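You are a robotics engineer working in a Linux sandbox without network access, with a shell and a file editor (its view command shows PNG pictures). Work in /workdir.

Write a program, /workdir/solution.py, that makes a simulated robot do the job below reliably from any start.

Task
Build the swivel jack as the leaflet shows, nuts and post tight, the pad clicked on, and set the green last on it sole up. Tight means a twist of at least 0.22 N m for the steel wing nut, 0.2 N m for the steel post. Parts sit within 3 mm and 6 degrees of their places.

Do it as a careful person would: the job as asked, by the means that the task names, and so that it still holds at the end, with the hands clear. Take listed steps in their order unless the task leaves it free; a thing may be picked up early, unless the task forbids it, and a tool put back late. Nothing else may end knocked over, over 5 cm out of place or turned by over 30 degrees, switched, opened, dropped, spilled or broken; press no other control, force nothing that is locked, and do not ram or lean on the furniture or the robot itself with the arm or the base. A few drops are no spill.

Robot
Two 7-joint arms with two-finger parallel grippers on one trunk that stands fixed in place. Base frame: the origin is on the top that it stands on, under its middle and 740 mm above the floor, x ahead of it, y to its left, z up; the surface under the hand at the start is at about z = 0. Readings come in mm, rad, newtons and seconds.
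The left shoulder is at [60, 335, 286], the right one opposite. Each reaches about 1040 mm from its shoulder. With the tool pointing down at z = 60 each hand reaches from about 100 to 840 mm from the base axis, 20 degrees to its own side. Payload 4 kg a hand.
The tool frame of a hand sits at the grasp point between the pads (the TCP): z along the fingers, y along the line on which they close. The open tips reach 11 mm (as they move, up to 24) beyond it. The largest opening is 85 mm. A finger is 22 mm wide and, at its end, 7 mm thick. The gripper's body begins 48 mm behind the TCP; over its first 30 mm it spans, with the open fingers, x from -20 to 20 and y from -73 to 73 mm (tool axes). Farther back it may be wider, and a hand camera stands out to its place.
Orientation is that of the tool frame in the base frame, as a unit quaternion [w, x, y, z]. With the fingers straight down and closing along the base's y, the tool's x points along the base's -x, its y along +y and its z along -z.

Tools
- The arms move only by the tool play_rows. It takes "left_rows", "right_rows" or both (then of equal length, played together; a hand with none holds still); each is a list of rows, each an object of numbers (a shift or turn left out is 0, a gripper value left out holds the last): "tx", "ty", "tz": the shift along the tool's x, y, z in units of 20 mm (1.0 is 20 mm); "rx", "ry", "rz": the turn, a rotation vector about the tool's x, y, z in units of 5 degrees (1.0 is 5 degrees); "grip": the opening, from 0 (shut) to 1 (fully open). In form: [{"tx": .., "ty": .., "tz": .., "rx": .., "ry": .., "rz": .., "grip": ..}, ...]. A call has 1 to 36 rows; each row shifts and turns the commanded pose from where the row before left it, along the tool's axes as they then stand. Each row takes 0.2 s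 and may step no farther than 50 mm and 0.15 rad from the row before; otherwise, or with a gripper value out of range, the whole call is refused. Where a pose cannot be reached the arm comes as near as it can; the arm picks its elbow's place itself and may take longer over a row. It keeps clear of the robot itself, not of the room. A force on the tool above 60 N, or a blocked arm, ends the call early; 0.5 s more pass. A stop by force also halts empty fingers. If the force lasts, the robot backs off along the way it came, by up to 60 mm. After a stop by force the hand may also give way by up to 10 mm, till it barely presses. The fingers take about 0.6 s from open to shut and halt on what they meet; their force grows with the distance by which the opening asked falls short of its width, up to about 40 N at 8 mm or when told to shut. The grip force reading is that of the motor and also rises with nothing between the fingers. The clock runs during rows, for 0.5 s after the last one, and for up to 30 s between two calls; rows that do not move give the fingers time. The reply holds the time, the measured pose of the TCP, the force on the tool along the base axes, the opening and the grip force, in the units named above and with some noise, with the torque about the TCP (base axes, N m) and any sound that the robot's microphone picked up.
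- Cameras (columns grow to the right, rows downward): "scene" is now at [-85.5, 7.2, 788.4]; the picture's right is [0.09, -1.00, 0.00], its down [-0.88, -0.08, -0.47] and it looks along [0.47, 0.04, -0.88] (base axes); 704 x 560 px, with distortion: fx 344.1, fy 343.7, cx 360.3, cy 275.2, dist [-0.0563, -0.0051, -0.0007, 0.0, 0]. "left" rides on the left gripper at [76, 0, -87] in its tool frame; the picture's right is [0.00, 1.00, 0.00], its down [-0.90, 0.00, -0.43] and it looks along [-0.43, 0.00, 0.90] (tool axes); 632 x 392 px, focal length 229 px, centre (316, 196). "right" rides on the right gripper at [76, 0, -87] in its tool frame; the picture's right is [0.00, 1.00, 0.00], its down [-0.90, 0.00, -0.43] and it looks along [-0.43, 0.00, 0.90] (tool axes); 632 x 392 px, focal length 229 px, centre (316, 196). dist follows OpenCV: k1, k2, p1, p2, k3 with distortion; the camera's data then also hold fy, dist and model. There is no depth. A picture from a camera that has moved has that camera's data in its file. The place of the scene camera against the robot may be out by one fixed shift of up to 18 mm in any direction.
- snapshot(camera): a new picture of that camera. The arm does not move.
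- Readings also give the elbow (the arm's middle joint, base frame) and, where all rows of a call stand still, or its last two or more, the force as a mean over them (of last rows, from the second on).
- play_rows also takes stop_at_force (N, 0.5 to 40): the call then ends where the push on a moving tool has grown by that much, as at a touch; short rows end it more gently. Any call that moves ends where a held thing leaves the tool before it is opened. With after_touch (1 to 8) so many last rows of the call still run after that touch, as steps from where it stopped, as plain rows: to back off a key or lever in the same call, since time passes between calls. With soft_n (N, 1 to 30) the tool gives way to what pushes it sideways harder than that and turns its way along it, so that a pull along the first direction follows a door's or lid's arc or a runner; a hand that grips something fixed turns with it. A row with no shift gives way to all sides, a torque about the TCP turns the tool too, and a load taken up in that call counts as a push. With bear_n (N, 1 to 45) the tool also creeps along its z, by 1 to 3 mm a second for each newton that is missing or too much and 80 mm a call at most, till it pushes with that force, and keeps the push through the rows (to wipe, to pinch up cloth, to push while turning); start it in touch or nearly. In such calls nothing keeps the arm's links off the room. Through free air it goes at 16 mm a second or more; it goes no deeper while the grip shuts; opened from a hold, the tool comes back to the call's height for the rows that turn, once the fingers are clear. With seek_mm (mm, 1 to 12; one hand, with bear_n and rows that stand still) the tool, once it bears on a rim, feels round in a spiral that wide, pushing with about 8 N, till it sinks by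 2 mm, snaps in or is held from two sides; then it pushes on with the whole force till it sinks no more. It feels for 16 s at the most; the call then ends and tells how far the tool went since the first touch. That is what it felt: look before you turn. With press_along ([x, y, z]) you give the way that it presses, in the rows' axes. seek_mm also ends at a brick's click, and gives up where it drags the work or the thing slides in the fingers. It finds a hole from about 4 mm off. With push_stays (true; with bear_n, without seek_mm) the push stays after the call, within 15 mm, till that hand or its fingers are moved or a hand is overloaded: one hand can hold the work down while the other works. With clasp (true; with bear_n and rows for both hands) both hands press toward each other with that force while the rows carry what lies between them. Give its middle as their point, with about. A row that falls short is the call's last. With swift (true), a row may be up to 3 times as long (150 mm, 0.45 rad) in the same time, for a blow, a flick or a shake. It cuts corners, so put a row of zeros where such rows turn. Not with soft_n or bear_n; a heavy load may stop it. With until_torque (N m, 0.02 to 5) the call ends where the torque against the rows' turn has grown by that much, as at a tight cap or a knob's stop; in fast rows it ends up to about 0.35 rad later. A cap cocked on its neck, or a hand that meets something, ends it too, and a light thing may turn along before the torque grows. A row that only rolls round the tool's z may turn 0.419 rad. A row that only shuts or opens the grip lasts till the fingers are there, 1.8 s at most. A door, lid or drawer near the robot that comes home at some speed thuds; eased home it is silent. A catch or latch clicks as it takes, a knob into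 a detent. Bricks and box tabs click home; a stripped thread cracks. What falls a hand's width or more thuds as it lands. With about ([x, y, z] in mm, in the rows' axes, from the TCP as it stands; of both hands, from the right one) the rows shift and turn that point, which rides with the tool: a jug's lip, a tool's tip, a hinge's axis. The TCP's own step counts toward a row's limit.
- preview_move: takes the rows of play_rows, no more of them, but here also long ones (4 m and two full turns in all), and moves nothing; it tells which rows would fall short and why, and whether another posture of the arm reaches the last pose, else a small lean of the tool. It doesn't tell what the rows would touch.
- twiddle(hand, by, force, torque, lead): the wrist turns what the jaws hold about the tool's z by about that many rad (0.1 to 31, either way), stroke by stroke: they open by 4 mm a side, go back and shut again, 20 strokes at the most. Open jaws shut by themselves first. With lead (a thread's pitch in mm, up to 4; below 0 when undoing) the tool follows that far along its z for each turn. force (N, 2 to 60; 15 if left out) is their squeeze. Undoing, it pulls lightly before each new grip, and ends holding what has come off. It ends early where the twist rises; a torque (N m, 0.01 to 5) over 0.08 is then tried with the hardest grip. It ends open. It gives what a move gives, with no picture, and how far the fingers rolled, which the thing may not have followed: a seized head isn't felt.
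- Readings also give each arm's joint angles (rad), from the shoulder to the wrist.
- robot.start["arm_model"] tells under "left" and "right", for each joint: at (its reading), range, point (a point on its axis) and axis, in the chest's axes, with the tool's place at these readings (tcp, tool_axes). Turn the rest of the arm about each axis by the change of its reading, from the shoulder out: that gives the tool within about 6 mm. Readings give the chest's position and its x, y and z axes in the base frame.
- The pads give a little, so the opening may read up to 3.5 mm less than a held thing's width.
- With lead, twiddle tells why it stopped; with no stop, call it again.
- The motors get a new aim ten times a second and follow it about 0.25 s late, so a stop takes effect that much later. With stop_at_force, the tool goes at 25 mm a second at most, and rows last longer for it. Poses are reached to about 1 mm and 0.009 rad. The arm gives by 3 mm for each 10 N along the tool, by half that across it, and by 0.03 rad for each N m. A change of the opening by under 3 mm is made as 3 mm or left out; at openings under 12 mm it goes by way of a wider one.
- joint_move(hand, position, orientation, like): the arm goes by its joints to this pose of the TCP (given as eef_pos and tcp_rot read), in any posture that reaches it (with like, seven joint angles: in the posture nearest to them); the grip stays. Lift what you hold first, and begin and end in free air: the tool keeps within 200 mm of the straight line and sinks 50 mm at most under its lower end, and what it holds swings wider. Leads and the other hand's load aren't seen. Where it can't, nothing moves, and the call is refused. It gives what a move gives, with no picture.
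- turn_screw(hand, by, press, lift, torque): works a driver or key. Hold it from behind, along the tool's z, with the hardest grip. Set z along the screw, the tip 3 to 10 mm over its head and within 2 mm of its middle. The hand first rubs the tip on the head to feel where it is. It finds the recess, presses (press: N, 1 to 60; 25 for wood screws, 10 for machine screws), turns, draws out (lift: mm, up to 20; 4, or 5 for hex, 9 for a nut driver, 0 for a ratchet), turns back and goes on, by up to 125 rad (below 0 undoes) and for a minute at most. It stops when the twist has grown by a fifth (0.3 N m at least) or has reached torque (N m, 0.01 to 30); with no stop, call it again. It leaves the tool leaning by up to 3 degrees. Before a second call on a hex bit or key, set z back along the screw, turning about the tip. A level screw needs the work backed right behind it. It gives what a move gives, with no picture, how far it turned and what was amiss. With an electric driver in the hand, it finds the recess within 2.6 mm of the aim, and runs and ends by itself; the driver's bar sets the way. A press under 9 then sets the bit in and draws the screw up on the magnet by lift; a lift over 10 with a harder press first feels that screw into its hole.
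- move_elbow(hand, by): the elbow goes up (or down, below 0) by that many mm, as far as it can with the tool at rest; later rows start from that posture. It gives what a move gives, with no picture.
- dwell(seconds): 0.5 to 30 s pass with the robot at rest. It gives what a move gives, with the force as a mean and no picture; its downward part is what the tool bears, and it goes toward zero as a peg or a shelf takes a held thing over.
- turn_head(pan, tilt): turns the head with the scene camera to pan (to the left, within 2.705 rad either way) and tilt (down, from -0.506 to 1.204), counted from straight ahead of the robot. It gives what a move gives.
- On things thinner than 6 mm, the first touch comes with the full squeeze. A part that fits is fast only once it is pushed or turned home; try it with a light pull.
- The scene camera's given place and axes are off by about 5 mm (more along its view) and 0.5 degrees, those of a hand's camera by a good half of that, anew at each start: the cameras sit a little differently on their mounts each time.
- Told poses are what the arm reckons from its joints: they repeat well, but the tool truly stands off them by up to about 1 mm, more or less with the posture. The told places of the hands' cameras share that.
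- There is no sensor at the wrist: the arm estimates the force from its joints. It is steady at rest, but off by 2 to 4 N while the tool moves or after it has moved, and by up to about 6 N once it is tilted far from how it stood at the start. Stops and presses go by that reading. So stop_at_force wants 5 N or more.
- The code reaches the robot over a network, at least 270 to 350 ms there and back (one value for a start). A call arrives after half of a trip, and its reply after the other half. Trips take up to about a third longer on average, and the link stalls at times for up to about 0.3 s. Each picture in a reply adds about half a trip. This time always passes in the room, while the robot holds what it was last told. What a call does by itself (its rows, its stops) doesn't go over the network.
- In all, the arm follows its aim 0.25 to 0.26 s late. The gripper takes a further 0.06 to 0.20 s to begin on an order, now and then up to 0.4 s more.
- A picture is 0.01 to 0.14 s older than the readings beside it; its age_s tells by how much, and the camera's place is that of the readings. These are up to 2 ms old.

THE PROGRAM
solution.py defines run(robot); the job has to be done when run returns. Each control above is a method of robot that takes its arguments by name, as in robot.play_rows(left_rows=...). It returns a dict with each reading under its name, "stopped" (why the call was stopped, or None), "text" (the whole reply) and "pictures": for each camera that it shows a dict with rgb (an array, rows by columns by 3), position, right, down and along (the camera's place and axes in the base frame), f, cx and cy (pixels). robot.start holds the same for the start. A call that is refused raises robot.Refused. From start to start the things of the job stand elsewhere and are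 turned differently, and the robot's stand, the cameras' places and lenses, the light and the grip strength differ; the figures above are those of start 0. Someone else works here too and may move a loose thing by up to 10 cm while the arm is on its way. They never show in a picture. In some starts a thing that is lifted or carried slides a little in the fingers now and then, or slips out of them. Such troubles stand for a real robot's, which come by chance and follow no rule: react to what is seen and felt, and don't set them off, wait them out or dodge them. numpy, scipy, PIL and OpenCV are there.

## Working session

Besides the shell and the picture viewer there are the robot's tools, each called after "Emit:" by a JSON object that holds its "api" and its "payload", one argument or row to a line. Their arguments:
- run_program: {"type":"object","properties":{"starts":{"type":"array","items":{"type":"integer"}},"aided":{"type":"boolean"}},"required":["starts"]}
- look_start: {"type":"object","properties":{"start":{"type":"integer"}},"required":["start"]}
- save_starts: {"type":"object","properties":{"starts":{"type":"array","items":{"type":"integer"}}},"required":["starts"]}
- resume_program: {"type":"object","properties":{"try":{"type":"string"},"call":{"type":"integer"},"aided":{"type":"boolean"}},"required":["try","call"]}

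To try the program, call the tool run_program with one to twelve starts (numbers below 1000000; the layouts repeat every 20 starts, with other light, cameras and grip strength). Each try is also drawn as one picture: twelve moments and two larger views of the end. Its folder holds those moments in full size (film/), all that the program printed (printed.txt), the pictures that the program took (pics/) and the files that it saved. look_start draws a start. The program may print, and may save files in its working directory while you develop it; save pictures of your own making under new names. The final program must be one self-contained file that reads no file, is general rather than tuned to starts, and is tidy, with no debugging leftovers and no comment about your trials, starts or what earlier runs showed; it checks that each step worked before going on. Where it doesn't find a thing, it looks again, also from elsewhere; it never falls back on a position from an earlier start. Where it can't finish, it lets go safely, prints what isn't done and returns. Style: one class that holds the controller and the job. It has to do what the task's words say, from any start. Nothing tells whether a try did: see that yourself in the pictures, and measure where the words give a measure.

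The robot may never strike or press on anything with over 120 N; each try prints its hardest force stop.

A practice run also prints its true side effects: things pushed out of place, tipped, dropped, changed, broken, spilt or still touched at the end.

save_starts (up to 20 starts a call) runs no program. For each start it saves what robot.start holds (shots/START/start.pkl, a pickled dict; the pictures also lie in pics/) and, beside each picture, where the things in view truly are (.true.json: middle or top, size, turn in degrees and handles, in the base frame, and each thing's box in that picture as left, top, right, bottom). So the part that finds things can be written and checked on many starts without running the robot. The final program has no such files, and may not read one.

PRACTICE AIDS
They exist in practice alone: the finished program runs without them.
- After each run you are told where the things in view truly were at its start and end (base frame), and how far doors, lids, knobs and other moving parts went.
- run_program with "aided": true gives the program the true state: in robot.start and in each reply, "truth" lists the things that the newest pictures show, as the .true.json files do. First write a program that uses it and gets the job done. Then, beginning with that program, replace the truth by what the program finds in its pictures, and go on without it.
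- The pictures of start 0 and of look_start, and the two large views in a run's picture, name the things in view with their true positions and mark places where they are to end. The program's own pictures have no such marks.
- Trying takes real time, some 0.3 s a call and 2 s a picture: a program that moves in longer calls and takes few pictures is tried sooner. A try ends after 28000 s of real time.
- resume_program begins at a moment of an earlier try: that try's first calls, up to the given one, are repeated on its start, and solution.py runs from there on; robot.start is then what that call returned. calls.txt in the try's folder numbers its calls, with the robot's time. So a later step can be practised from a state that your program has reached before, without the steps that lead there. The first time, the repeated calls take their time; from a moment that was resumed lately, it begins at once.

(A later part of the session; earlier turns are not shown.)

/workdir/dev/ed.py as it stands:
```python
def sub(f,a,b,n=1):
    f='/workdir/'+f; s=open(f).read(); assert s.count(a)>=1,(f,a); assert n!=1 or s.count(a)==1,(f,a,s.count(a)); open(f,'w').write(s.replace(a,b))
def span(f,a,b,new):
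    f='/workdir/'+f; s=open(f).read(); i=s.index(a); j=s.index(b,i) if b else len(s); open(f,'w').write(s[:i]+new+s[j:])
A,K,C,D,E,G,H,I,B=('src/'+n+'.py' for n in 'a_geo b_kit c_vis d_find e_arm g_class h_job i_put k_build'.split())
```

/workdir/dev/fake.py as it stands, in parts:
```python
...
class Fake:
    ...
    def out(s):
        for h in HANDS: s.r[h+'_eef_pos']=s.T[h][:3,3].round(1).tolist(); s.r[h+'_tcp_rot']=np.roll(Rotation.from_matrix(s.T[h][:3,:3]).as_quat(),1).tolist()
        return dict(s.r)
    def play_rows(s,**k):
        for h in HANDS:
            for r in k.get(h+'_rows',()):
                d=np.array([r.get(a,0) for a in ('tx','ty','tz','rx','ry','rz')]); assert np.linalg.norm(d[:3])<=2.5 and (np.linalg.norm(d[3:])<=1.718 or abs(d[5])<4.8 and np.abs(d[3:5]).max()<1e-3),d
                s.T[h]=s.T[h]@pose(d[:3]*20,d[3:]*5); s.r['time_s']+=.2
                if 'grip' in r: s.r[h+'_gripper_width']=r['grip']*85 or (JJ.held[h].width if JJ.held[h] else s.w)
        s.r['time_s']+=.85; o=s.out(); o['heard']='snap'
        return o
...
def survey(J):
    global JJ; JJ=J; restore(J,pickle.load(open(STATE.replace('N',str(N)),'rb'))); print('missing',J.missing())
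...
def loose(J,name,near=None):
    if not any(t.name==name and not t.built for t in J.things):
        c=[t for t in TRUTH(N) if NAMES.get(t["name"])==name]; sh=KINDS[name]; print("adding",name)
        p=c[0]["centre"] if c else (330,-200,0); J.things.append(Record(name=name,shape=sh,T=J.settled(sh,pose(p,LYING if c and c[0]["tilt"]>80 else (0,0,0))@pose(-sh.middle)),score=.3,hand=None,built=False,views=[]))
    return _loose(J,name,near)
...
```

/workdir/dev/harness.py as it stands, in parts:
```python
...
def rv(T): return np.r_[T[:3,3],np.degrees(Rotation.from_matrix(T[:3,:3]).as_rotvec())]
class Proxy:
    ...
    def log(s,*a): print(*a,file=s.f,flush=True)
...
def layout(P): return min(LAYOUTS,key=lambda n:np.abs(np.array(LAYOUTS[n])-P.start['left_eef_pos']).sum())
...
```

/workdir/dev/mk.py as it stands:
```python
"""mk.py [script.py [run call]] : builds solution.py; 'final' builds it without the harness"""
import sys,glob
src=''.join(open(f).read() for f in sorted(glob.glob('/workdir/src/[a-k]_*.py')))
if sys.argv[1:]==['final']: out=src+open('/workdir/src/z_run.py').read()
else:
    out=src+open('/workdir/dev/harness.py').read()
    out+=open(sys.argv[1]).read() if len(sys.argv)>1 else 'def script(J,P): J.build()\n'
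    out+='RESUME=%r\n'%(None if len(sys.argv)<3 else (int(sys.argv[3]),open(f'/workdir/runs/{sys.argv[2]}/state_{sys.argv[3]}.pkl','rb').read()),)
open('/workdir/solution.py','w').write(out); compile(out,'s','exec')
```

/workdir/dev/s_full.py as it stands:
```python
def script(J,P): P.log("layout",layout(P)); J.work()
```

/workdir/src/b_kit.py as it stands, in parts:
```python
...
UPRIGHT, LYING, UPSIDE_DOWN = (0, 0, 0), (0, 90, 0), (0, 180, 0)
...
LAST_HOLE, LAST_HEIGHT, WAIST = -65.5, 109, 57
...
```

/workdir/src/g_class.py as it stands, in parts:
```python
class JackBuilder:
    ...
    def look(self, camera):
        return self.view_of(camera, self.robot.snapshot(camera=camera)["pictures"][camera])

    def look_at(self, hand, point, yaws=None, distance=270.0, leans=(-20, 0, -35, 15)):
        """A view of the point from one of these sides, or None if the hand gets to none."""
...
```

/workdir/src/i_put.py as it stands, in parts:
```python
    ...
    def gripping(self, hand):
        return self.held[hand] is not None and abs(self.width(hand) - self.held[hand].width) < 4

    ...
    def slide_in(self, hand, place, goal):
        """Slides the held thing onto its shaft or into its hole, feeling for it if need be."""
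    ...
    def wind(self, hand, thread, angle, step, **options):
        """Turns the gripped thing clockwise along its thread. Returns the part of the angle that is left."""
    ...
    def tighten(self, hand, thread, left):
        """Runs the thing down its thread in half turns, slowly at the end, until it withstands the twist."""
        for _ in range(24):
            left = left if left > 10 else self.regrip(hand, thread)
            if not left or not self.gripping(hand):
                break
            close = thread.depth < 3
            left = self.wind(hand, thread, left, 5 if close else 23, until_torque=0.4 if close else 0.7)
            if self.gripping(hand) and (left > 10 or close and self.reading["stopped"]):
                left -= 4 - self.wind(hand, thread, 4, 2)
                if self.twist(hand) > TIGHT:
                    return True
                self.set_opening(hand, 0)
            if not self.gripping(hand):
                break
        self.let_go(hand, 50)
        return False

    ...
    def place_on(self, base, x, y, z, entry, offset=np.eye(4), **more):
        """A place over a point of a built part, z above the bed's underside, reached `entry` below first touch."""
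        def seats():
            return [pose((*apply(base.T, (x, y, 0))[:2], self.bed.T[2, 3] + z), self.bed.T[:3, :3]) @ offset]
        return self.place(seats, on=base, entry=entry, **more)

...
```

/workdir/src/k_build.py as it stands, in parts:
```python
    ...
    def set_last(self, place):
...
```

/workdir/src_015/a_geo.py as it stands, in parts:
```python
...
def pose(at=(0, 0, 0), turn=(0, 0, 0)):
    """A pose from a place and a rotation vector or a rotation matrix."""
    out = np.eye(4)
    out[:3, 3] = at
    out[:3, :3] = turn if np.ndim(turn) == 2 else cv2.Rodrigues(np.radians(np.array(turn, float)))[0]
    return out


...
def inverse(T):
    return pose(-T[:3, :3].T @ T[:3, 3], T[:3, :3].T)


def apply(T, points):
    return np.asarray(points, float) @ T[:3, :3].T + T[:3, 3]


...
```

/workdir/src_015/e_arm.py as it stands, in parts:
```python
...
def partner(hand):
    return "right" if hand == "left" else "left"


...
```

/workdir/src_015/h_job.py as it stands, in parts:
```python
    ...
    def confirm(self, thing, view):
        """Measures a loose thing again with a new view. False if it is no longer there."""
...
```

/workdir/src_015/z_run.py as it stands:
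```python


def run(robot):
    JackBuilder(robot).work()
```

```bash
cd /workdir; cat > /tmp/e3.py <<'E'
exec(open('/workdir/dev/ed.py').read())
sub(I,'''            if self.gripping(hand) and (left > 10 or close and self.reading["stopped"]):
                left -= 4 - self.wind(hand, thread, 4, 2)
''','''            if self.gripping(hand) and (left > 10 or self.reading["stopped"]):
                left, thread.depth = left - 4 + self.wind(hand, thread, 4, 2), 0
''')
sub('dev/fake.py',"o=s.out(); o['heard']='snap'","o=s.out(); o['heard']='snap' if k.get('bear_n')==28 else None; o['stopped']='the torque grew' if k.get('until_torque')==.4 else None")
E
python3 /tmp/e3.py; python3 dev/mk.py dev/s_full.py; timeout 550 python3 dev/fake.py /workdir/states/state_N.pkl 0 1 6; sed -n '/fit_part saddle/,$p' /tmp/fk/log0.txt | cut -c1-170 | head -90
```

```text
end 448 cpu 20.487356911
end 438 cpu 42.409387181
end 464 cpu 72.01404361
layout 0
missing []
The jack is built and the last sits on it.
layout 1
missing ['brass pin']
adding brass pin
The jack is built and the last sits on it.
layout 6
missing []
adding wing nut
The jack is built and the last sits on it.
    fit_part saddle . -> <saddle [251.8  -7.2 142.    0.   -0.    0.1] s0.37> 
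===== fit_part saddle done at call 378 t 509.9499999999888
#380 t512 c0  right_rows=8 p[419.5, -250.9, 102.0] F[0.0, 0.0, 0.0] M[0.0, 0.0, 0.0] w85.0 g0.1 q[0.7, 0.5, 1.2, 1.6, -0.5, 1.4, -2.6] 
#381 c0 pic82
#384 t516 c0  right_rows=12 p[419.5, -250.8, 102.0] F[0.0, 0.0, 0.0] M[0.0, 0.0, 0.0] w85.0 g0.1 q[0.7, 0.5, 1.2, 1.6, -0.5, 1.4, -2.6] 
#385 c0 pic83
#387 t519 c0  right_rows=12 p[419.5, -250.9, 102.1] F[0.0, 0.0, 0.0] M[0.0, 0.0, 0.0] w85.0 g0.1 q[0.7, 0.5, 1.2, 1.6, -0.5, 1.4, -2.6] 
    pinpoint moved [0. 0. 0.] share(tool) [0. 0. 0.] sup0.50
    approach <pad [ 419.5 -250.9   12.    -0.    -0.    -6.7] s0.44> . -> <plan right c0.6 at[ 419.5 -250.9   37.1] lean0 slant0 open54> 
#388 t523 c0  right_rows=15 stop_at_force=9 p[419.4, -250.9, 37.1] F[0.0, 0.0, 0.0] M[0.0, 0.0, 0.0] w54.0 g0.1 q[0.7, 0.5, 1.2, 1.6, -0.5, 1.4, -2.6] 
#389 t524 c0  right_rows=1 p[419.4, -250.9, 37.1] F[0.0, 0.0, 0.0] M[0.0, 0.0, 0.0] w36 g0.1 q[0.7, 0.5, 1.2, 1.6, -0.5, 1.4, -2.6] 
#390 c0 pic84
    held pad w36 in_hand [ 0.   0.  19.1] seems [-0. -0.  0.] turn -0.0
#391 t525 c0  right_rows=3 p[419.4, -250.9, 77.1] F[0.0, 0.0, 0.0] M[0.0, 0.0, 0.0] w36 g0.1 q[0.7, 0.5, 1.2, 1.6, -0.5, 1.4, -2.6] 
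    take <pad [ 419.5 -250.9   12.    -0.    -0.    -6.7] s0.44> <plan right c0.6 at[ 419.5 -250.9   37.1] lean0 slant0 open54> -> True 
#393 t528 c0  right_rows=10 p[251.8, -7.2, 225.0] F[0.0, 0.0, 0.0] M[0.0, 0.0, 0.0] w36 g0.1 q[0.7, 0.5, 1.2, 1.6, -0.5, 1.4, -2.6] 
#394 c0 pic85
    regard pad still [ 0.  0. -0.] turn -0.0 sup 0.50
    refit_bed [0. 0. 0.] yaw0.00 sup0.50 True
    refit saddle [0. 0. 0.] sup0.50
#396 t531 c0  right_rows=12 p[251.7, -7.2, 225.0] F[0.0, 0.0, 0.0] M[0.0, 0.0, 0.0] w36 g0.1 q[0.7, 0.5, 1.2, 1.6, -0.5, 1.4, -2.6] 
#397 c0 pic86
#399 t535 c0  right_rows=12 p[251.8, -7.2, 225.1] F[0.0, 0.0, 0.0] M[0.0, 0.0, 0.0] w36 g0.1 q[0.7, 0.5, 1.2, 1.6, -0.5, 1.4, -2.6] 
    pinpoint moved [0. 0. 0.] share(tool) [0. 0. 0.] sup0.50
#400 t536 c0  right_rows=3 p[251.8, -7.2, 192.1] F[0.0, 0.0, 0.0] M[0.0, 0.0, 0.0] w36 g0.1 q[0.7, 0.5, 1.2, 1.6, -0.5, 1.4, -2.6] 
#401 t538 c0  right_rows=7 stop_at_force=9 p[251.7, -7.2, 182.4] F[0.0, 0.0, 0.0] M[0.0, 0.0, 0.0] w36 g0.1 q[0.7, 0.5, 1.2, 1.6, -0.5, 1.4, -2.6] 
    lower h=-0.7 of 6 off(tool) [-0.1  0. ]
    slide_in right . [ 251.8   -7.2  183.1 -156.    89.9    0. ] -> True 
#402 t539 c0  right_rows=1 p[251.7, -7.2, 182.4] F[0.0, 0.0, 0.0] M[0.0, 0.0, 0.0] w45.0 g0.1 q[0.7, 0.5, 1.2, 1.6, -0.5, 1.4, -2.6] 
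#403 t541 c0  right_rows=3 p[251.7, -7.2, 233.4] F[0.0, 0.0, 0.0] M[0.0, 0.0, 0.0] w45.0 g0.1 q[0.7, 0.5, 1.2, 1.6, -0.5, 1.4, -2.6] 
#404 t542 c0  right_rows=1 p[251.7, -7.2, 233.4] F[0.0, 0.0, 0.0] M[0.0, 0.0, 0.0] w57 g0.1 q[0.7, 0.5, 1.2, 1.6, -0.5, 1.4, -2.6] 
#405 t543 c0  right_rows=3 p[251.8, -7.3, 203.0] F[0.0, 0.0, 0.0] M[0.0, 0.0, 0.0] w57 g0.1 q[0.7, 0.5, 1.2, 1.6, -0.5, 1.4, -2.6] 
#406 t546 c0  right_rows=7 stop_at_force=7 p[251.7, -7.2, 191.1] F[0.0, 0.0, 0.0] M[0.0, 0.0, 0.0] w57 g0.1 q[0.7, 0.5, 1.2, 1.6, -0.5, 1.4, -2.6] 
    lower h=-3.0 of 6 off(tool) [-0.1  0. ]
#407 t547 c0  right_rows=3 bear_n=15 p[251.7, -7.2, 191.1] F[0.0, 0.0, 0.0] M[0.0, 0.0, 0.0] w57 g0.1 q[0.7, 0.5, 1.2, 1.6, -0.5, 1.4, -2.6] 
#408 t548 c0  right_rows=3 bear_n=28 p[251.7, -7.2, 191.1] F[0.0, 0.0, 0.0] M[0.0, 0.0, 0.0] w57 g0.1 q[0.7, 0.5, 1.2, 1.6, -0.5, 1.4, -2.6] 
#409 t550 c0  right_rows=4 p[251.8, -7.2, 244.0] F[0.0, 0.0, 0.0] M[0.0, 0.0, 0.0] w57 g0.1 q[0.7, 0.5, 1.2, 1.6, -0.5, 1.4, -2.6] 
#410 t551 c0  right_rows=1 p[251.8, -7.2, 244.0] F[0.0, 0.0, 0.0] M[0.0, 0.0, 0.0] w50.0 g0.1 q[0.7, 0.5, 1.2, 1.6, -0.5, 1.4, -2.6] 
#411 c0 pic87
    refit_bed [0. 0. 0.] yaw0.00 sup0.50 True
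    refit pad [0. 0. 0.] sup0.50
    seated <pad [251.8  -7.2 158.   -0.    0.    0.1] s0.44> right [251.8  -7.2 158.   -0.    0.    0.1] -> True 
    click_on <pad [251.8  -7.2 158.   -0.    0.    0.1] s0.44> right [251.8  -7.2 158.   -0.    0.    0.1] -> True 
    fit_part pad . -> <pad [251.8  -7.2 158.   -0.    0.    0.1] s0.44> 
===== fit_part pad done at call 411 t 551.1499999999943
#413 t555 c0  right_rows=15 p[334.3, -639.7, 290.0] F[0.0, 0.0, 0.0] M[0.0, 0.0, 0.0] w50.0 g0.1 q[0.7, 0.5, 1.2, 1.6, -0.5, 1.4, -2.6] 
#415 t559 c0  left_rows=14 p[460.0, 376.8, 181.3] F[0.0, 0.0, 0.0] M[0.0, 0.0, 0.0] w85.0 g0.1 q[0.0, 0.4, -0.7, 1.5, 0.3, 1.3, 2.4] 
#416 c0 pic88
    approach <last [436.2 418.5  12.   -0.   -0.  119.7] s0.09> . -> <plan left c9.7 at[460.  376.8 116.3] lean0 slant0 open63.5> 
#418 t562 c0  left_rows=14 stop_at_force=9 p[460.0, 376.8, 116.3] F[0.0, 0.0, 0.0] M[0.0, 0.0, 0.0] w63.5 g0.1 q[0.0, 0.4, -0.7, 1.5, 0.3, 1.3, 2.4] 
#419 t563 c0  left_rows=1 p[460.0, 376.8, 116.3] F[0.0, 0.0, 0.0] M[0.0, 0.0, 0.0] w45.5 g0.1 q[0.0, 0.4, -0.7, 1.5, 0.3, 1.3, 2.4] 
#420 c0 pic89
    held last w45.5 in_hand [-47.7  -0.   49.8] seems [ 0. -0. -0.] turn -0.0
#421 t565 c0  left_rows=3 p[460.0, 376.8, 156.3] F[0.0, 0.0, 0.0] M[0.0, 0.0, 0.0] w45.5 g0.1 q[0.0, 0.4, -0.7, 1.5, 0.3, 1.3, 2.4] 
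    take <last [436.2 418.5  12.   -0.   -0.  119.7] s0.09> <plan left c9.7 at[460.  376.8 116.3] lean0 slant0 open63.5> -> True 
#423 t573 c0  left_rows=36 p[453.0, 139.2, 300.0] F[0.0, 0.0, 0.0] M[0.0, 0.0, 0.0] w45.5 g0.1 q[0.0, 0.4, -0.7, 1.5, 0.3, 1.3, 2.4] 
#424 t574 c0  left_rows=2 p[453.0, 139.3, 300.0] F[0.0, 0.0, 0.0] M[0.0, 0.0, 0.0] w45.5 g0.1 q[0.0, 0.4, -0.7, 1.5, 0.3, 1.3, 2.4] 
#425 c0 pic90
#427 t581 c0  right_rows=29 p[445.0, -31.0, 300.0] F[0.0, 0.0, 0.0] M[0.0, 0.0, 0.0] w85.0 g0.1 q[0.7, 0.5, 1.2, 1.6, -0.5, 1.4, -2.6] 
#428 c0 pic91
#429 t585 c0  right_rows=17 stop_at_force=10 p[445.0, 49.1, 300.0] F[0.0, 0.0, 0.0] M[0.0, 0.0, 0.0] w85.0 g0.1 q[0.7, 0.5, 1.2, 1.6, -0.5, 1.4, -2.6] 
#430 t586 c0  right_rows=1 p[445.0, 49.1, 300.0] F[0.0, 0.0, 0.0] M[0.0, 0.0, 0.0] w57 g0.1 q[0.7, 0.5, 1.2, 1.6, -0.5, 1.4, -2.6] 
#431 c0 pic92
    held last w57 in_hand [-39.7  -0.   40.4] seems [0. 0. 0.] turn -0.0
#432 t587 c0  left_rows=1 p[453.0, 139.3, 300.0] F[0.0, 0.0, 0.0] M[0.0, 0.0, 0.0] w85.0 g0.1 q[0.0, 0.4, -0.7, 1.5, 0.3, 1.3, 2.4] 
#433 t589 c0  left_rows=4 p[453.0, 209.3, 300.0] F[0.0, 0.0, 0.0] M[0.0, 0.0, 0.0] w85.0 g0.1 q[0.0, 0.4, -0.7, 1.5, 0.3, 1.3, 2.4] 
#434 c0 pic93
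#435 c0 pic94
    held last w57 in_hand [-39.7  -0.   40.4] seems [0. 0. 0.] turn -0.0
#437 t595 c0  left_rows=26 p[334.3, 639.7, 290.0] F[0.0, 0.0, 0.0] M[0.0, 0.0, 0.0] w85.0 g0.1 q[0.0, 0.4, -0.7, 1.5, 0.3, 1.3, 2.4] 
    hand_over <plan left c9.7 at[460.  376.8 116.3] lean0 slant0 open63.5> . -> [ 251.6   67.3  209.   127.4 -127.2   -0. ] 
#439 t603 c0  right_rows=36 p[261.8, 104.2, 263.0] F[0.0, 0.0, 0.0] M[0.0, 0.0, 0.0] w57 g0.1 q[0.7, 0.5, 1.2, 1.6, -0.5, 1.4, -2.6] 
#440 t604 c0  right_rows=1 p[251.6, 107.3, 260.9] F[0.0, 0.0, 0.0] M[0.0, 0.0, 0.0] w57 g0.1 q[0.7, 0.5, 1.2, 1.6, -0.5, 1.4, -2.6] 
#441 c0 pic95
    regard last still [-0. -0.  0.] turn 0.0 sup 0.50
    refit_bed [0. 0. 0.] yaw0.00 sup0.50 True
    refit brass pin [0. 0. 0.] sup0.50
#442 t605 c0  right_rows=3 p[251.6, 107.3, 227.9] F[0.0, 0.0, 0.0] M[0.0, 0.0, 0.0] w57 g0.1 q[0.7, 0.5, 1.2, 1.6, -0.5, 1.4, -2.6] 
#443 t609 c0  right_rows=12 stop_at_force=9 p[251.5, 107.2, 194.2] F[0.0, 0.0, 0.0] M[0.0, 0.0, 0.0] w57 g0.1 q[0.7, 0.5, 1.2, 1.6, -0.5, 1.4, -2.6] 
    lower h=-0.7 of 30 off(tool) [-0.1 -0.1]
    slide_in right . [ 251.6  107.3  194.9 -127.2 -127.4   -0. ] -> True 
#444 t610 c0  right_rows=1 p[251.5, 107.2, 194.2] F[0.0, 0.0, 0.0] M[0.0, 0.0, 0.0] w66.0 g0.1 q[0.7, 0.5, 1.2, 1.6, -0.5, 1.4, -2.6] 
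#445 t611 c0  right_rows=4 p[251.5, 107.2, 269.2] F[0.0, 0.0, 0.0] M[0.0, 0.0, 0.0] w66.0 g0.1 q[0.7, 0.5, 1.2, 1.6, -0.5, 1.4, -2.6] 
#446 c0 pic96
    refit_bed [0. 0. 0.] yaw0.00 sup0.50 True
    refit last [0. 0. 0.] sup0.50
    seated <last [ 251.6   67.3  209.   127.4 -127.2   -0. ] s0.09> right [ 251.6   67.3  209.   127.4 -127.2   -0. ] -> True 
    set_last . -> <last [ 251.6   67.3  209.   127.4 -127.2   -0. ] s0.09> 
===== set_last . done at call 446 t 611.3000000000047
#448 t616 c0  right_rows=18 p[334.3, -639.7, 290.0] F[0.0, 0.0, 0.0] M[0.0, 0.0, 0.0] w66.0 g0.1 q[0.7, 0.5, 1.2, 1.6, -0.5, 1.4, -2.6] 
```

```bash
cd /workdir; cat > dev/s_last.py <<'E'
def script(J,P):
    P.log("layout",layout(P)); J.survey()
    pin=J.loose('brass pin'); v=J.look_at('right',apply(pin.T,pin.shape.middle),distance=200); J.confirm(pin,v)
    if pin.T[2,2]<0: pin.T=pin.T@pose((0,0,42),UPSIDE_DOWN)
    pin.built=True; pin.on_bed=inverse(J.bed.T)@pin.T
    place=J.place_on(pin,0,0,16,24,pose((-LAST_HOLE,0,LAST_HEIGHT),(180,0,0)),keyed=360)
    rb=J.refit_bed; J.refit_bed=lambda v:True; J.refit=lambda *a:None
    def fix(hand,place,goal):
        r=J.slide_in(hand,place,goal); J.look(hand); J.look('scene')
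        J.look_at(partner(hand),apply(pin.T,(0,0,60)),[110,140,80],300,(-50,-60,-35))
        P.log('in hand',rv(J.held[hand].in_hand),'goal',rv(goal)); raise RuntimeError('test over')
    place.fix=fix
    J.set_last(place)
E
python3 dev/mk.py dev/s_last.py; timeout 550 python3 dev/fake.py /workdir/states/state_N.pkl 0 2>&1 | tail; tail -5 /tmp/fk/log0.txt | cut -c1-200
```

```text
RuntimeError: test over
end 41 cpu 1.461372775
layout 0
missing []
        ~~~~~~~~~^^^^^^^^^^^^^^^^^^^
  File "/workdir/solution.py", line 2022, in fix
    P.log('in hand',rv(J.held[hand].in_hand),'goal',rv(goal)); raise RuntimeError('test over')
                                                               ^^^^^^^^^^^^^^^^^^^^^^^^^^^^^^^
RuntimeError: test over

    P.log('in hand',rv(J.held[hand].in_hand),'goal',rv(goal)); raise RuntimeError('test over')
                                                               ^^^^^^^^^^^^^^^^^^^^^^^^^^^^^^^
RuntimeError: test over

end 41 cpu 1.461372775
```

Emit:
{"api": "run_program", "payload": {
  "starts": [0,2,9,17],
  "aided": true
}}

```text
start 0: the program ran to its end; ended at 175 s after 78 calls; force stops 0; side effects: jack last is still touched; picture: runs/016_start0/film.png
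truly, at the start (base frame, mm): spindle foot middle [253.0, 258.0, 40.0], turned -90.0 degrees; steel washer middle [223.0, 435.0, 22.0], turned -90.0 degrees; steel washer middle [273.0, 435.0, 22.0], turned -90.0 degrees; index block middle [284.0, 389.0, 25.0], turned 85.0 degrees; brass bearing ring middle [174.0, -301.0, 16.0], turned -48.0 degrees; swivel arm middle [398.0, 169.0, 63.0], turned 105.0 degrees; black collar middle [276.0, -253.0, 16.0], turned 170.0 degrees; brass last pin middle [438.0, -127.0, 33.0], turned -90.0 degrees; red index pin middle [484.0, -180.0, 26.0], turned 165.0 degrees; long toe sleeve middle [491.0, -234.0, 29.0], turned 31.0 degrees; yellow spacer middle [233.0, -118.0, 17.0], turned -162.0 degrees; yellow spacer middle [334.0, -100.0, 17.0], turned -7.0 degrees; toe saddle middle [447.0, -74.0, 23.0], turned -14.0 degrees; green last middle [441.0, 410.0, 66.0], turned 121.0 degrees; steel wing nut middle [184.0, -101.0, 21.0], turned 176.0 degrees; steel wing nut middle [342.0, -334.0, 21.0], turned -126.0 degrees
truly, at the end (base frame, mm): spindle foot middle [253.0, 258.0, 40.0], turned -90.0 degrees; steel washer middle [223.0, 435.0, 22.0], turned -90.0 degrees; steel washer middle [273.0, 435.0, 22.0], turned -90.0 degrees; index block middle [284.0, 389.0, 25.0], turned 85.0 degrees; brass bearing ring middle [174.0, -301.0, 16.0], turned -48.0 degrees; swivel arm middle [398.0, 169.0, 63.0], turned 105.0 degrees; black collar middle [276.0, -253.0, 16.0], turned 170.0 degrees; yellow spacer middle [233.0, -118.0, 17.0], turned -162.0 degrees; yellow spacer middle [334.0, -100.0, 17.0], turned -7.0 degrees; toe saddle middle [447.0, -74.0, 23.0], turned -14.0 degrees; green last middle [437.0, -193.0, 84.0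], turned -90.0 degrees; steel wing nut middle [180.0, -101.0, 20.0], turned 176.0 degrees; steel wing nut middle [341.0, -336.0, 20.0], turned -126.0 degrees; steel post middle [129.0, -88.0, 14.0], turned -47.0 degrees; rubber toe pad middle [419.0, -251.0, 18.0], turned 120.0 degrees; jack kit board middle [323.0, 63.0, 15.0], turned -90.0 degrees
oal):
           ~~~~~~~~~^^^^^^^^^^^^^^^^^^^
  File "solution.py", line 2022, in fix
    P.log('in hand',rv(J.held[hand].in_hand),'goal',rv(goal)); raise RuntimeError('test over')
                                                               ^^^^^^^^^^^^^^^^^^^^^^^^^^^^^^^
RuntimeError: test over

start 2: the program ran to its end; ended at 171 s after 83 calls; force stops 0; side effects: jack last is still touched; picture: runs/016_start2/film.png
truly, at the start (base frame, mm): spindle foot middle [303.0, 308.0, 40.0], turned -90.0 degrees; steel washer middle [273.0, 485.0, 22.0], turned -90.0 degrees; steel washer middle [323.0, 485.0, 22.0], turned -90.0 degrees; index block middle [353.0, 411.0, 25.0], turned 78.0 degrees; brass bearing ring middle [140.0, -190.0, 4.0], turned 14.0 degrees; swivel arm middle [414.0, 97.0, 63.0], turned -88.0 degrees; black collar middle [366.0, -189.0, 16.0], turned 121.0 degrees; brass last pin middle [488.0, -77.0, 33.0], turned -90.0 degrees; red index pin middle [492.0, -191.0, 21.0], turned -62.0 degrees; long toe sleeve middle [481.0, -36.0, 41.0], turned 68.0 degrees; yellow spacer middle [167.0, 37.0, 5.0], turned -38.0 degrees; yellow spacer middle [211.0, -114.0, 12.0], turned -67.0 degrees; toe saddle middle [432.0, -296.0, 23.0], turned -80.0 degrees; green last middle [459.0, 377.0, 66.0], turned -90.0 degrees; steel wing nut middle [326.0, -71.0, 20.0], turned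 73.0 degrees; steel wing nut middle [283.0, -163.0, 20.0], turned 56.0 degrees
truly, at the end (base frame, mm): spindle foot middle [303.0, 308.0, 40.0], turned -90.0 degrees; steel washer middle [273.0, 485.0, 22.0], turned -90.0 degrees; steel washer middle [323.0, 485.0, 22.0], turned -90.0 degrees; index block middle [346.0, 411.0, 25.0], turned 78.0 degrees; brass bearing ring middle [140.0, -190.0, 4.0], turned 14.0 degrees; swivel arm middle [414.0, 97.0, 63.0], turned -88.0 degrees; black collar middle [366.0, -189.0, 16.0], turned 121.0 degrees; brass last pin middle [488.0, -77.0, 33.0], turned -90.0 degrees; red index pin middle [492.0, -191.0, 21.0], turned -62.0 degrees; long toe sleeve middle [481.0, -36.0, 41.0], turned 68.0 degrees; yellow spacer middle [167.0, 37.0, 5.0], turned -38.0 degrees; yellow spacer middle [211.0, -114.0, 12.0], turned -67.0 degrees; toe saddle middle [432.0, -296.0, 23.0], turned -80.0 degrees; green last middle [398.0, 103.0, 300.0], turned 171.0 degrees; steel wing nut middle [326.0, -71.0, 20.0], turned 73.0 degrees; steel wing nut middle [283.0, -163.0, 20.0], turned 56.0 degrees
tion.py", line 2024, in script
    J.set_last(place)
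    ~~~~~~~~~~^^^^^^^
  File "solution.py", line 1977, in f
    r=g(*a,**k); extra=''
  File "solution.py", line 1888, in set_last
    raise RuntimeError("the last could not be set on the jack")
RuntimeError: the last could not be set on the jack

start 9: the program ran to its end; ended at 199 s after 97 calls; force stops 0; side effects: jack last is still touched; picture: runs/016_start9/film.png
truly, at the start (base frame, mm): spindle foot middle [253.0, 258.0, 40.0], turned -90.0 degrees; steel washer middle [223.0, 435.0, 22.0], turned -90.0 degrees; steel washer middle [273.0, 435.0, 22.0], turned -90.0 degrees; index block middle [246.0, 476.0, 25.0], turned 83.0 degrees; brass bearing ring middle [177.0, -299.0, 16.0], turned -169.0 degrees; swivel arm middle [405.0, 150.0, 63.0], turned -98.0 degrees; black collar middle [98.0, -205.0, 4.0], turned -60.0 degrees; brass last pin middle [438.0, -127.0, 33.0], turned -90.0 degrees; red index pin middle [465.0, -225.0, 21.0], turned 45.0 degrees; long toe sleeve middle [440.0, -82.0, 41.0], turned 67.0 degrees; yellow spacer middle [178.0, -113.0, 17.0], turned -95.0 degrees; yellow spacer middle [161.0, -211.0, 13.0], turned 103.0 degrees; toe saddle middle [444.0, -312.0, 23.0], turned -56.0 degrees; green last middle [456.0, 440.0, 66.0], turned 134.0 degrees; steel wing nut middle [313.0, -310.0, 21.0], turned -155.0 degrees; steel wing nut middle [279.0, -247.0, 21.0], turned -169.0 degrees
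truly, at the end (base frame, mm): spindle foot middle [253.0, 258.0, 40.0], turned -90.0 degrees; steel washer middle [223.0, 435.0, 22.0], turned -90.0 degrees; steel washer middle [273.0, 435.0, 22.0], turned -90.0 degrees; index block middle [246.0, 476.0, 25.0], turned 83.0 degrees; brass bearing ring middle [177.0, -299.0, 16.0], turned -169.0 degrees; swivel arm middle [405.0, 150.0, 63.0], turned -98.0 degrees; black collar middle [98.0, -205.0, 4.0], turned -60.0 degrees; brass last pin middle [438.0, -127.0, 33.0], turned -90.0 degrees; red index pin middle [464.0, -226.0, 21.0], turned 45.0 degrees; long toe sleeve middle [440.0, -82.0, 41.0], turned 67.0 degrees; yellow spacer middle [178.0, -113.0, 17.0], turned -95.0 degrees; yellow spacer middle [161.0, -211.0, 13.0], turned 103.0 degrees; toe saddle middle [444.0, -312.0, 23.0], turned -56.0 degrees; green last middle [406.0, 89.0, 299.0], turned -180.0 degrees; steel wing nut middle [310.0, -311.0, 20.0], turned -155.0 degrees; steel wing nut middle [276.0, -247.0, 20.0], turned -169.0 degrees
tion.py", line 2024, in script
    J.set_last(place)
    ~~~~~~~~~~^^^^^^^
  File "solution.py", line 1977, in f
    r=g(*a,**k); extra=''
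  File "solution.py", line 1888, in set_last
    raise RuntimeError("the last could not be set on the jack")
RuntimeError: the last could not be set on the jack

start 17: the program ran to its end; ended at 178 s after 79 calls; force stops 0; side effects: jack last is still touched; picture: runs/016_start17/film.png
truly, at the start (base frame, mm): spindle foot middle [303.0, 358.0, 40.0], turned -90.0 degrees; steel washer middle [273.0, 535.0, 22.0], turned -90.0 degrees; steel washer middle [323.0, 535.0, 22.0], turned -90.0 degrees; index block middle [203.0, 487.0, 22.0], turned -43.0 degrees; brass bearing ring middle [91.0, -185.0, 4.0], turned 41.0 degrees; swivel arm middle [448.0, 165.0, 63.0], turned -90.0 degrees; black collar middle [338.0, -87.0, 16.0], turned 33.0 degrees; brass last pin middle [488.0, -27.0, 33.0], turned -90.0 degrees; red index pin middle [442.0, 0.0, 21.0], turned -105.0 degrees; long toe sleeve middle [400.0, 83.0, 41.0], turned -77.0 degrees; yellow spacer middle [187.0, -15.0, 5.0], turned -63.0 degrees; yellow spacer middle [125.0, -38.0, 5.0], turned 117.0 degrees; toe saddle middle [409.0, -163.0, 23.0], turned -134.0 degrees; green last middle [559.0, 498.0, 63.0], turned -46.0 degrees; steel wing nut middle [199.0, 84.0, 9.0], turned 69.0 degrees; steel wing nut middle [272.0, -75.0, 21.0], turned 156.0 degrees
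truly, at the end (base frame, mm): spindle foot middle [303.0, 358.0, 40.0], turned -90.0 degrees; steel washer middle [273.0, 535.0, 22.0], turned -90.0 degrees; steel washer middle [323.0, 535.0, 22.0], turned -90.0 degrees; index block middle [203.0, 487.0, 22.0], turned -43.0 degrees; brass bearing ring middle [91.0, -185.0, 4.0], turned 41.0 degrees; swivel arm middle [448.0, 165.0, 63.0], turned -90.0 degrees; black collar middle [338.0, -87.0, 16.0], turned 33.0 degrees; red index pin middle [442.0, 1.0, 21.0], turned -105.0 degrees; long toe sleeve middle [400.0, 83.0, 41.0], turned -77.0 degrees; yellow spacer middle [187.0, -15.0, 5.0], turned -63.0 degrees; yellow spacer middle [125.0, -38.0, 5.0], turned 117.0 degrees; toe saddle middle [409.0, -163.0, 23.0], turned -134.0 degrees; green last middle [488.0, -91.0, 84.0], turned -89.0 degrees; steel wing nut middle [199.0, 84.0, 9.0], turned 69.0 degrees; steel wing nut middle [270.0, -73.0, 20.0], turned 156.0 degrees; steel post middle [366.0, 6.0, 26.0], turned 105.0 degrees
oal):
           ~~~~~~~~~^^^^^^^^^^^^^^^^^^^
  File "solution.py", line 2022, in fix
    P.log('in hand',rv(J.held[hand].in_hand),'goal',rv(goal)); raise RuntimeError('test over')
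                                                               ^^^^^^^^^^^^^^^^^^^^^^^^^^^^^^^
RuntimeError: test over
```

```bash
cd /workdir && ls && ls runs | tail -12 && wc -l src/*.py && cat src/k_build.py && cat dev/s_last.py
```

```text
dev
pics
runs
shots
solution.py
src
src_014
src_015
start0
states
view
014_start0
014_start1
014_start5
014_start6
015_start0
015_start1
015_start5
015_start6
016_start0
016_start17
016_start2
016_start9
   181 src/a_geo.py
   121 src/b_kit.py
   148 src/c_vis.py
    87 src/d_find.py
   165 src/e_arm.py
   345 src/g_class.py
   232 src/h_job.py
   560 src/i_put.py
    85 src/k_build.py
     4 src/z_run.py
  1928 total
    def meeting_place(self):
        """In the air between the arms, with the last on its side and its sole toward the right hand."""
        seats = [pose((450, y, 300), (-90, 0, 0)) @ spin(yaw) @ pose((45, 0, -55)) for y in (90, 20, 160) for yaw in (0, 180)]
        return self.place(lambda: seats, keyed=360, drop=50, slant=180)

    def hand_over(self, plan, place):
        """Passes the last to the other hand, which takes it by the sole. Returns the seat for that grip, or None."""
        giver, taker, thing = plan.hand, partner(plan.hand), self.held[plan.hand]
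        if not self.travel(giver, plan.seat @ inverse(thing.in_hand)) or not self.holding(giver):
            return None
        views = [self.look(giver)]
        T = fit(thing.shape, self.tool(giver) @ thing.in_hand, views, (3, 3, 3, 3, 3, 3), (8, 6, 4, 3, 2))
        options = []
        for yaw in (0, 180):
            grip = pose((-40, 0, 14), (0, 0, yaw))
            landing = self.landing(taker, thing, place, grip, WAIST, T @ grip)
            if landing:
                options.append((landing[0] + strain_at(taker, T @ grip) + overwound(taker, T @ grip), grip, landing[1]))
        if not options:
            return None
        _, grip, seat = min(options, key=lambda option: option[0])
        if not self.travel(taker, T @ grip @ pose((0, 0, -80)), [T @ grip], FULLY_OPEN):
            return None
        T = fit(thing.shape, T, [*views, self.look(taker)], (3, 3, 3, 3, 3, 3), (8, 6, 4, 3, 2))
        self.glide(taker, T @ grip, 5, stop_at_force=10)
        self.set_opening(taker, 0)
        if abs(self.width(taker) - WAIST) > 8:
            self.set_opening(taker, FULLY_OPEN)
            self.glide(taker, self.aimed[taker] @ pose((0, 0, -80)))
            return None
        self.held[giver] = None
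        self.note_held(taker, thing, inverse(self.tool(taker)) @ T, self.look(taker))
        self.set_opening(giver, FULLY_OPEN)
        self.glide(giver, self.aimed[giver] @ pose((0, 0, -70)))
        views = [self.look(giver), self.look(taker)]
        T = fit(thing.shape, T, views, (3, 3, 3, 3, 3, 3), (8, 6, 4, 3, 2))
        self.note_held(taker, thing, inverse(self.tool(taker)) @ T, views[1])
        self.park(giver)
        return seat

    def set_last(self, place):
        near = None
        for _ in range(3):
            thing, plan = self.fetch("last", self.meeting_place(), near)
            seat = self.hand_over(plan, place)
            if seat is not None and self.deliver(partner(plan.hand), seat, place):
                return thing
            near = apply(thing.T, thing.shape.middle)
        raise RuntimeError("the last could not be set on the jack")

    def build(self):
        """The leaflet's steps, in its order."""
        self.survey()
        bed, screwed = self.bed, dict(slant=1, sweep=180, drop=7.5, fine=True, fix=self.screw_on)
        self.fit_part("index block", self.place_on(bed, INDEX, 0, 10, 12, keyed=180))
        foot = self.fit_part("spindle foot", self.place_on(bed, SPINDLE, 0, 10, 24, keyed=180))
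        studs = [self.thread_tip(bed, SPINDLE, y, STUD_TOP) for y in (-STUD, STUD)]
        for stud in studs:
            self.fit_part("washer", self.place_on(stud, 0, 0, 20, 13, drop=10.7, fine=True, fix=self.start_in))
        for stud in studs:
            self.fit_part("wing nut", self.place_on(stud, 0, 0, 24, 9, **screwed))
        self.fit_part("bearing ring", self.place_on(foot, 0, 0, 28, 39))
        arm = self.fit_part("swivel arm", self.place_on(foot, 0, 0, 36, 31, keyed=360))
        self.fit_part("collar", self.place_on(foot, 0, 0, 50, 17))
        self.fit_part("index pin", self.place_on(arm, INDEX - SPINDLE, 0, 20, 30, drop=20, fix=self.start_in,
                                                 finish=self.lock_arm))
        post = self.fit_part("post", self.place_on(self.thread_tip(foot, 0, 0, SPINDLE_TOP), 0, 0, 58, 8, **screwed))
        pin = self.fit_part("brass pin", self.place_on(post, 0, 0, 72, 14, fine=True))
        for name, z in (("sleeve", 50), ("spacer", 108), ("spacer", 118), ("saddle", 128)):
            saddle = self.fit_part(name, self.place_on(arm, ROD - SPINDLE, 0, z, 138 - z))
        self.fit_part("pad", self.place_on(saddle, 0, 0, 144, 6, fine=True, finish=self.click_on))
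        self.set_last(self.place_on(pin, 0, 0, 86, 30, pose((-LAST_HOLE, 0, LAST_HEIGHT), (180, 0, 0)), keyed=360))

    def work(self):
        """Does the job as far as it can, says what is left of it, and clears the hands."""
        try:
            self.build()
            print("The jack is built and the last sits on it." + " The pad was pressed but not heard to snap." * (not self.snapped))
        except RuntimeError as trouble:
            built = [thing.name for thing in self.things if thing.built]
            left = [name for name in KINDS if built.count(name) < 1 + (name in PAIRS)]
            print(f"Stopped because {trouble}. Not fitted: {', '.join(left)}.")
        for hand in HANDS:
            self.put_down(hand)
            self.park(hand)
def script(J,P):
    P.log("layout",layout(P)); J.survey()
    pin=J.loose('brass pin'); v=J.look_at('right',apply(pin.T,pin.shape.middle),distance=200); J.confirm(pin,v)
    if pin.T[2,2]<0: pin.T=pin.T@pose((0,0,42),UPSIDE_DOWN)
    pin.built=True; pin.on_bed=inverse(J.bed.T)@pin.T
    place=J.place_on(pin,0,0,16,24,pose((-LAST_HOLE,0,LAST_HEIGHT),(180,0,0)),keyed=360)
    rb=J.refit_bed; J.refit_bed=lambda v:True; J.refit=lambda *a:None
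    def fix(hand,place,goal):
        r=J.slide_in(hand,place,goal); J.look(hand); J.look('scene')
        J.look_at(partner(hand),apply(pin.T,(0,0,60)),[110,140,80],300,(-50,-60,-35))
        P.log('in hand',rv(J.held[hand].in_hand),'goal',rv(goal)); raise RuntimeError('test over')
    place.fix=fix
    J.set_last(place)
```

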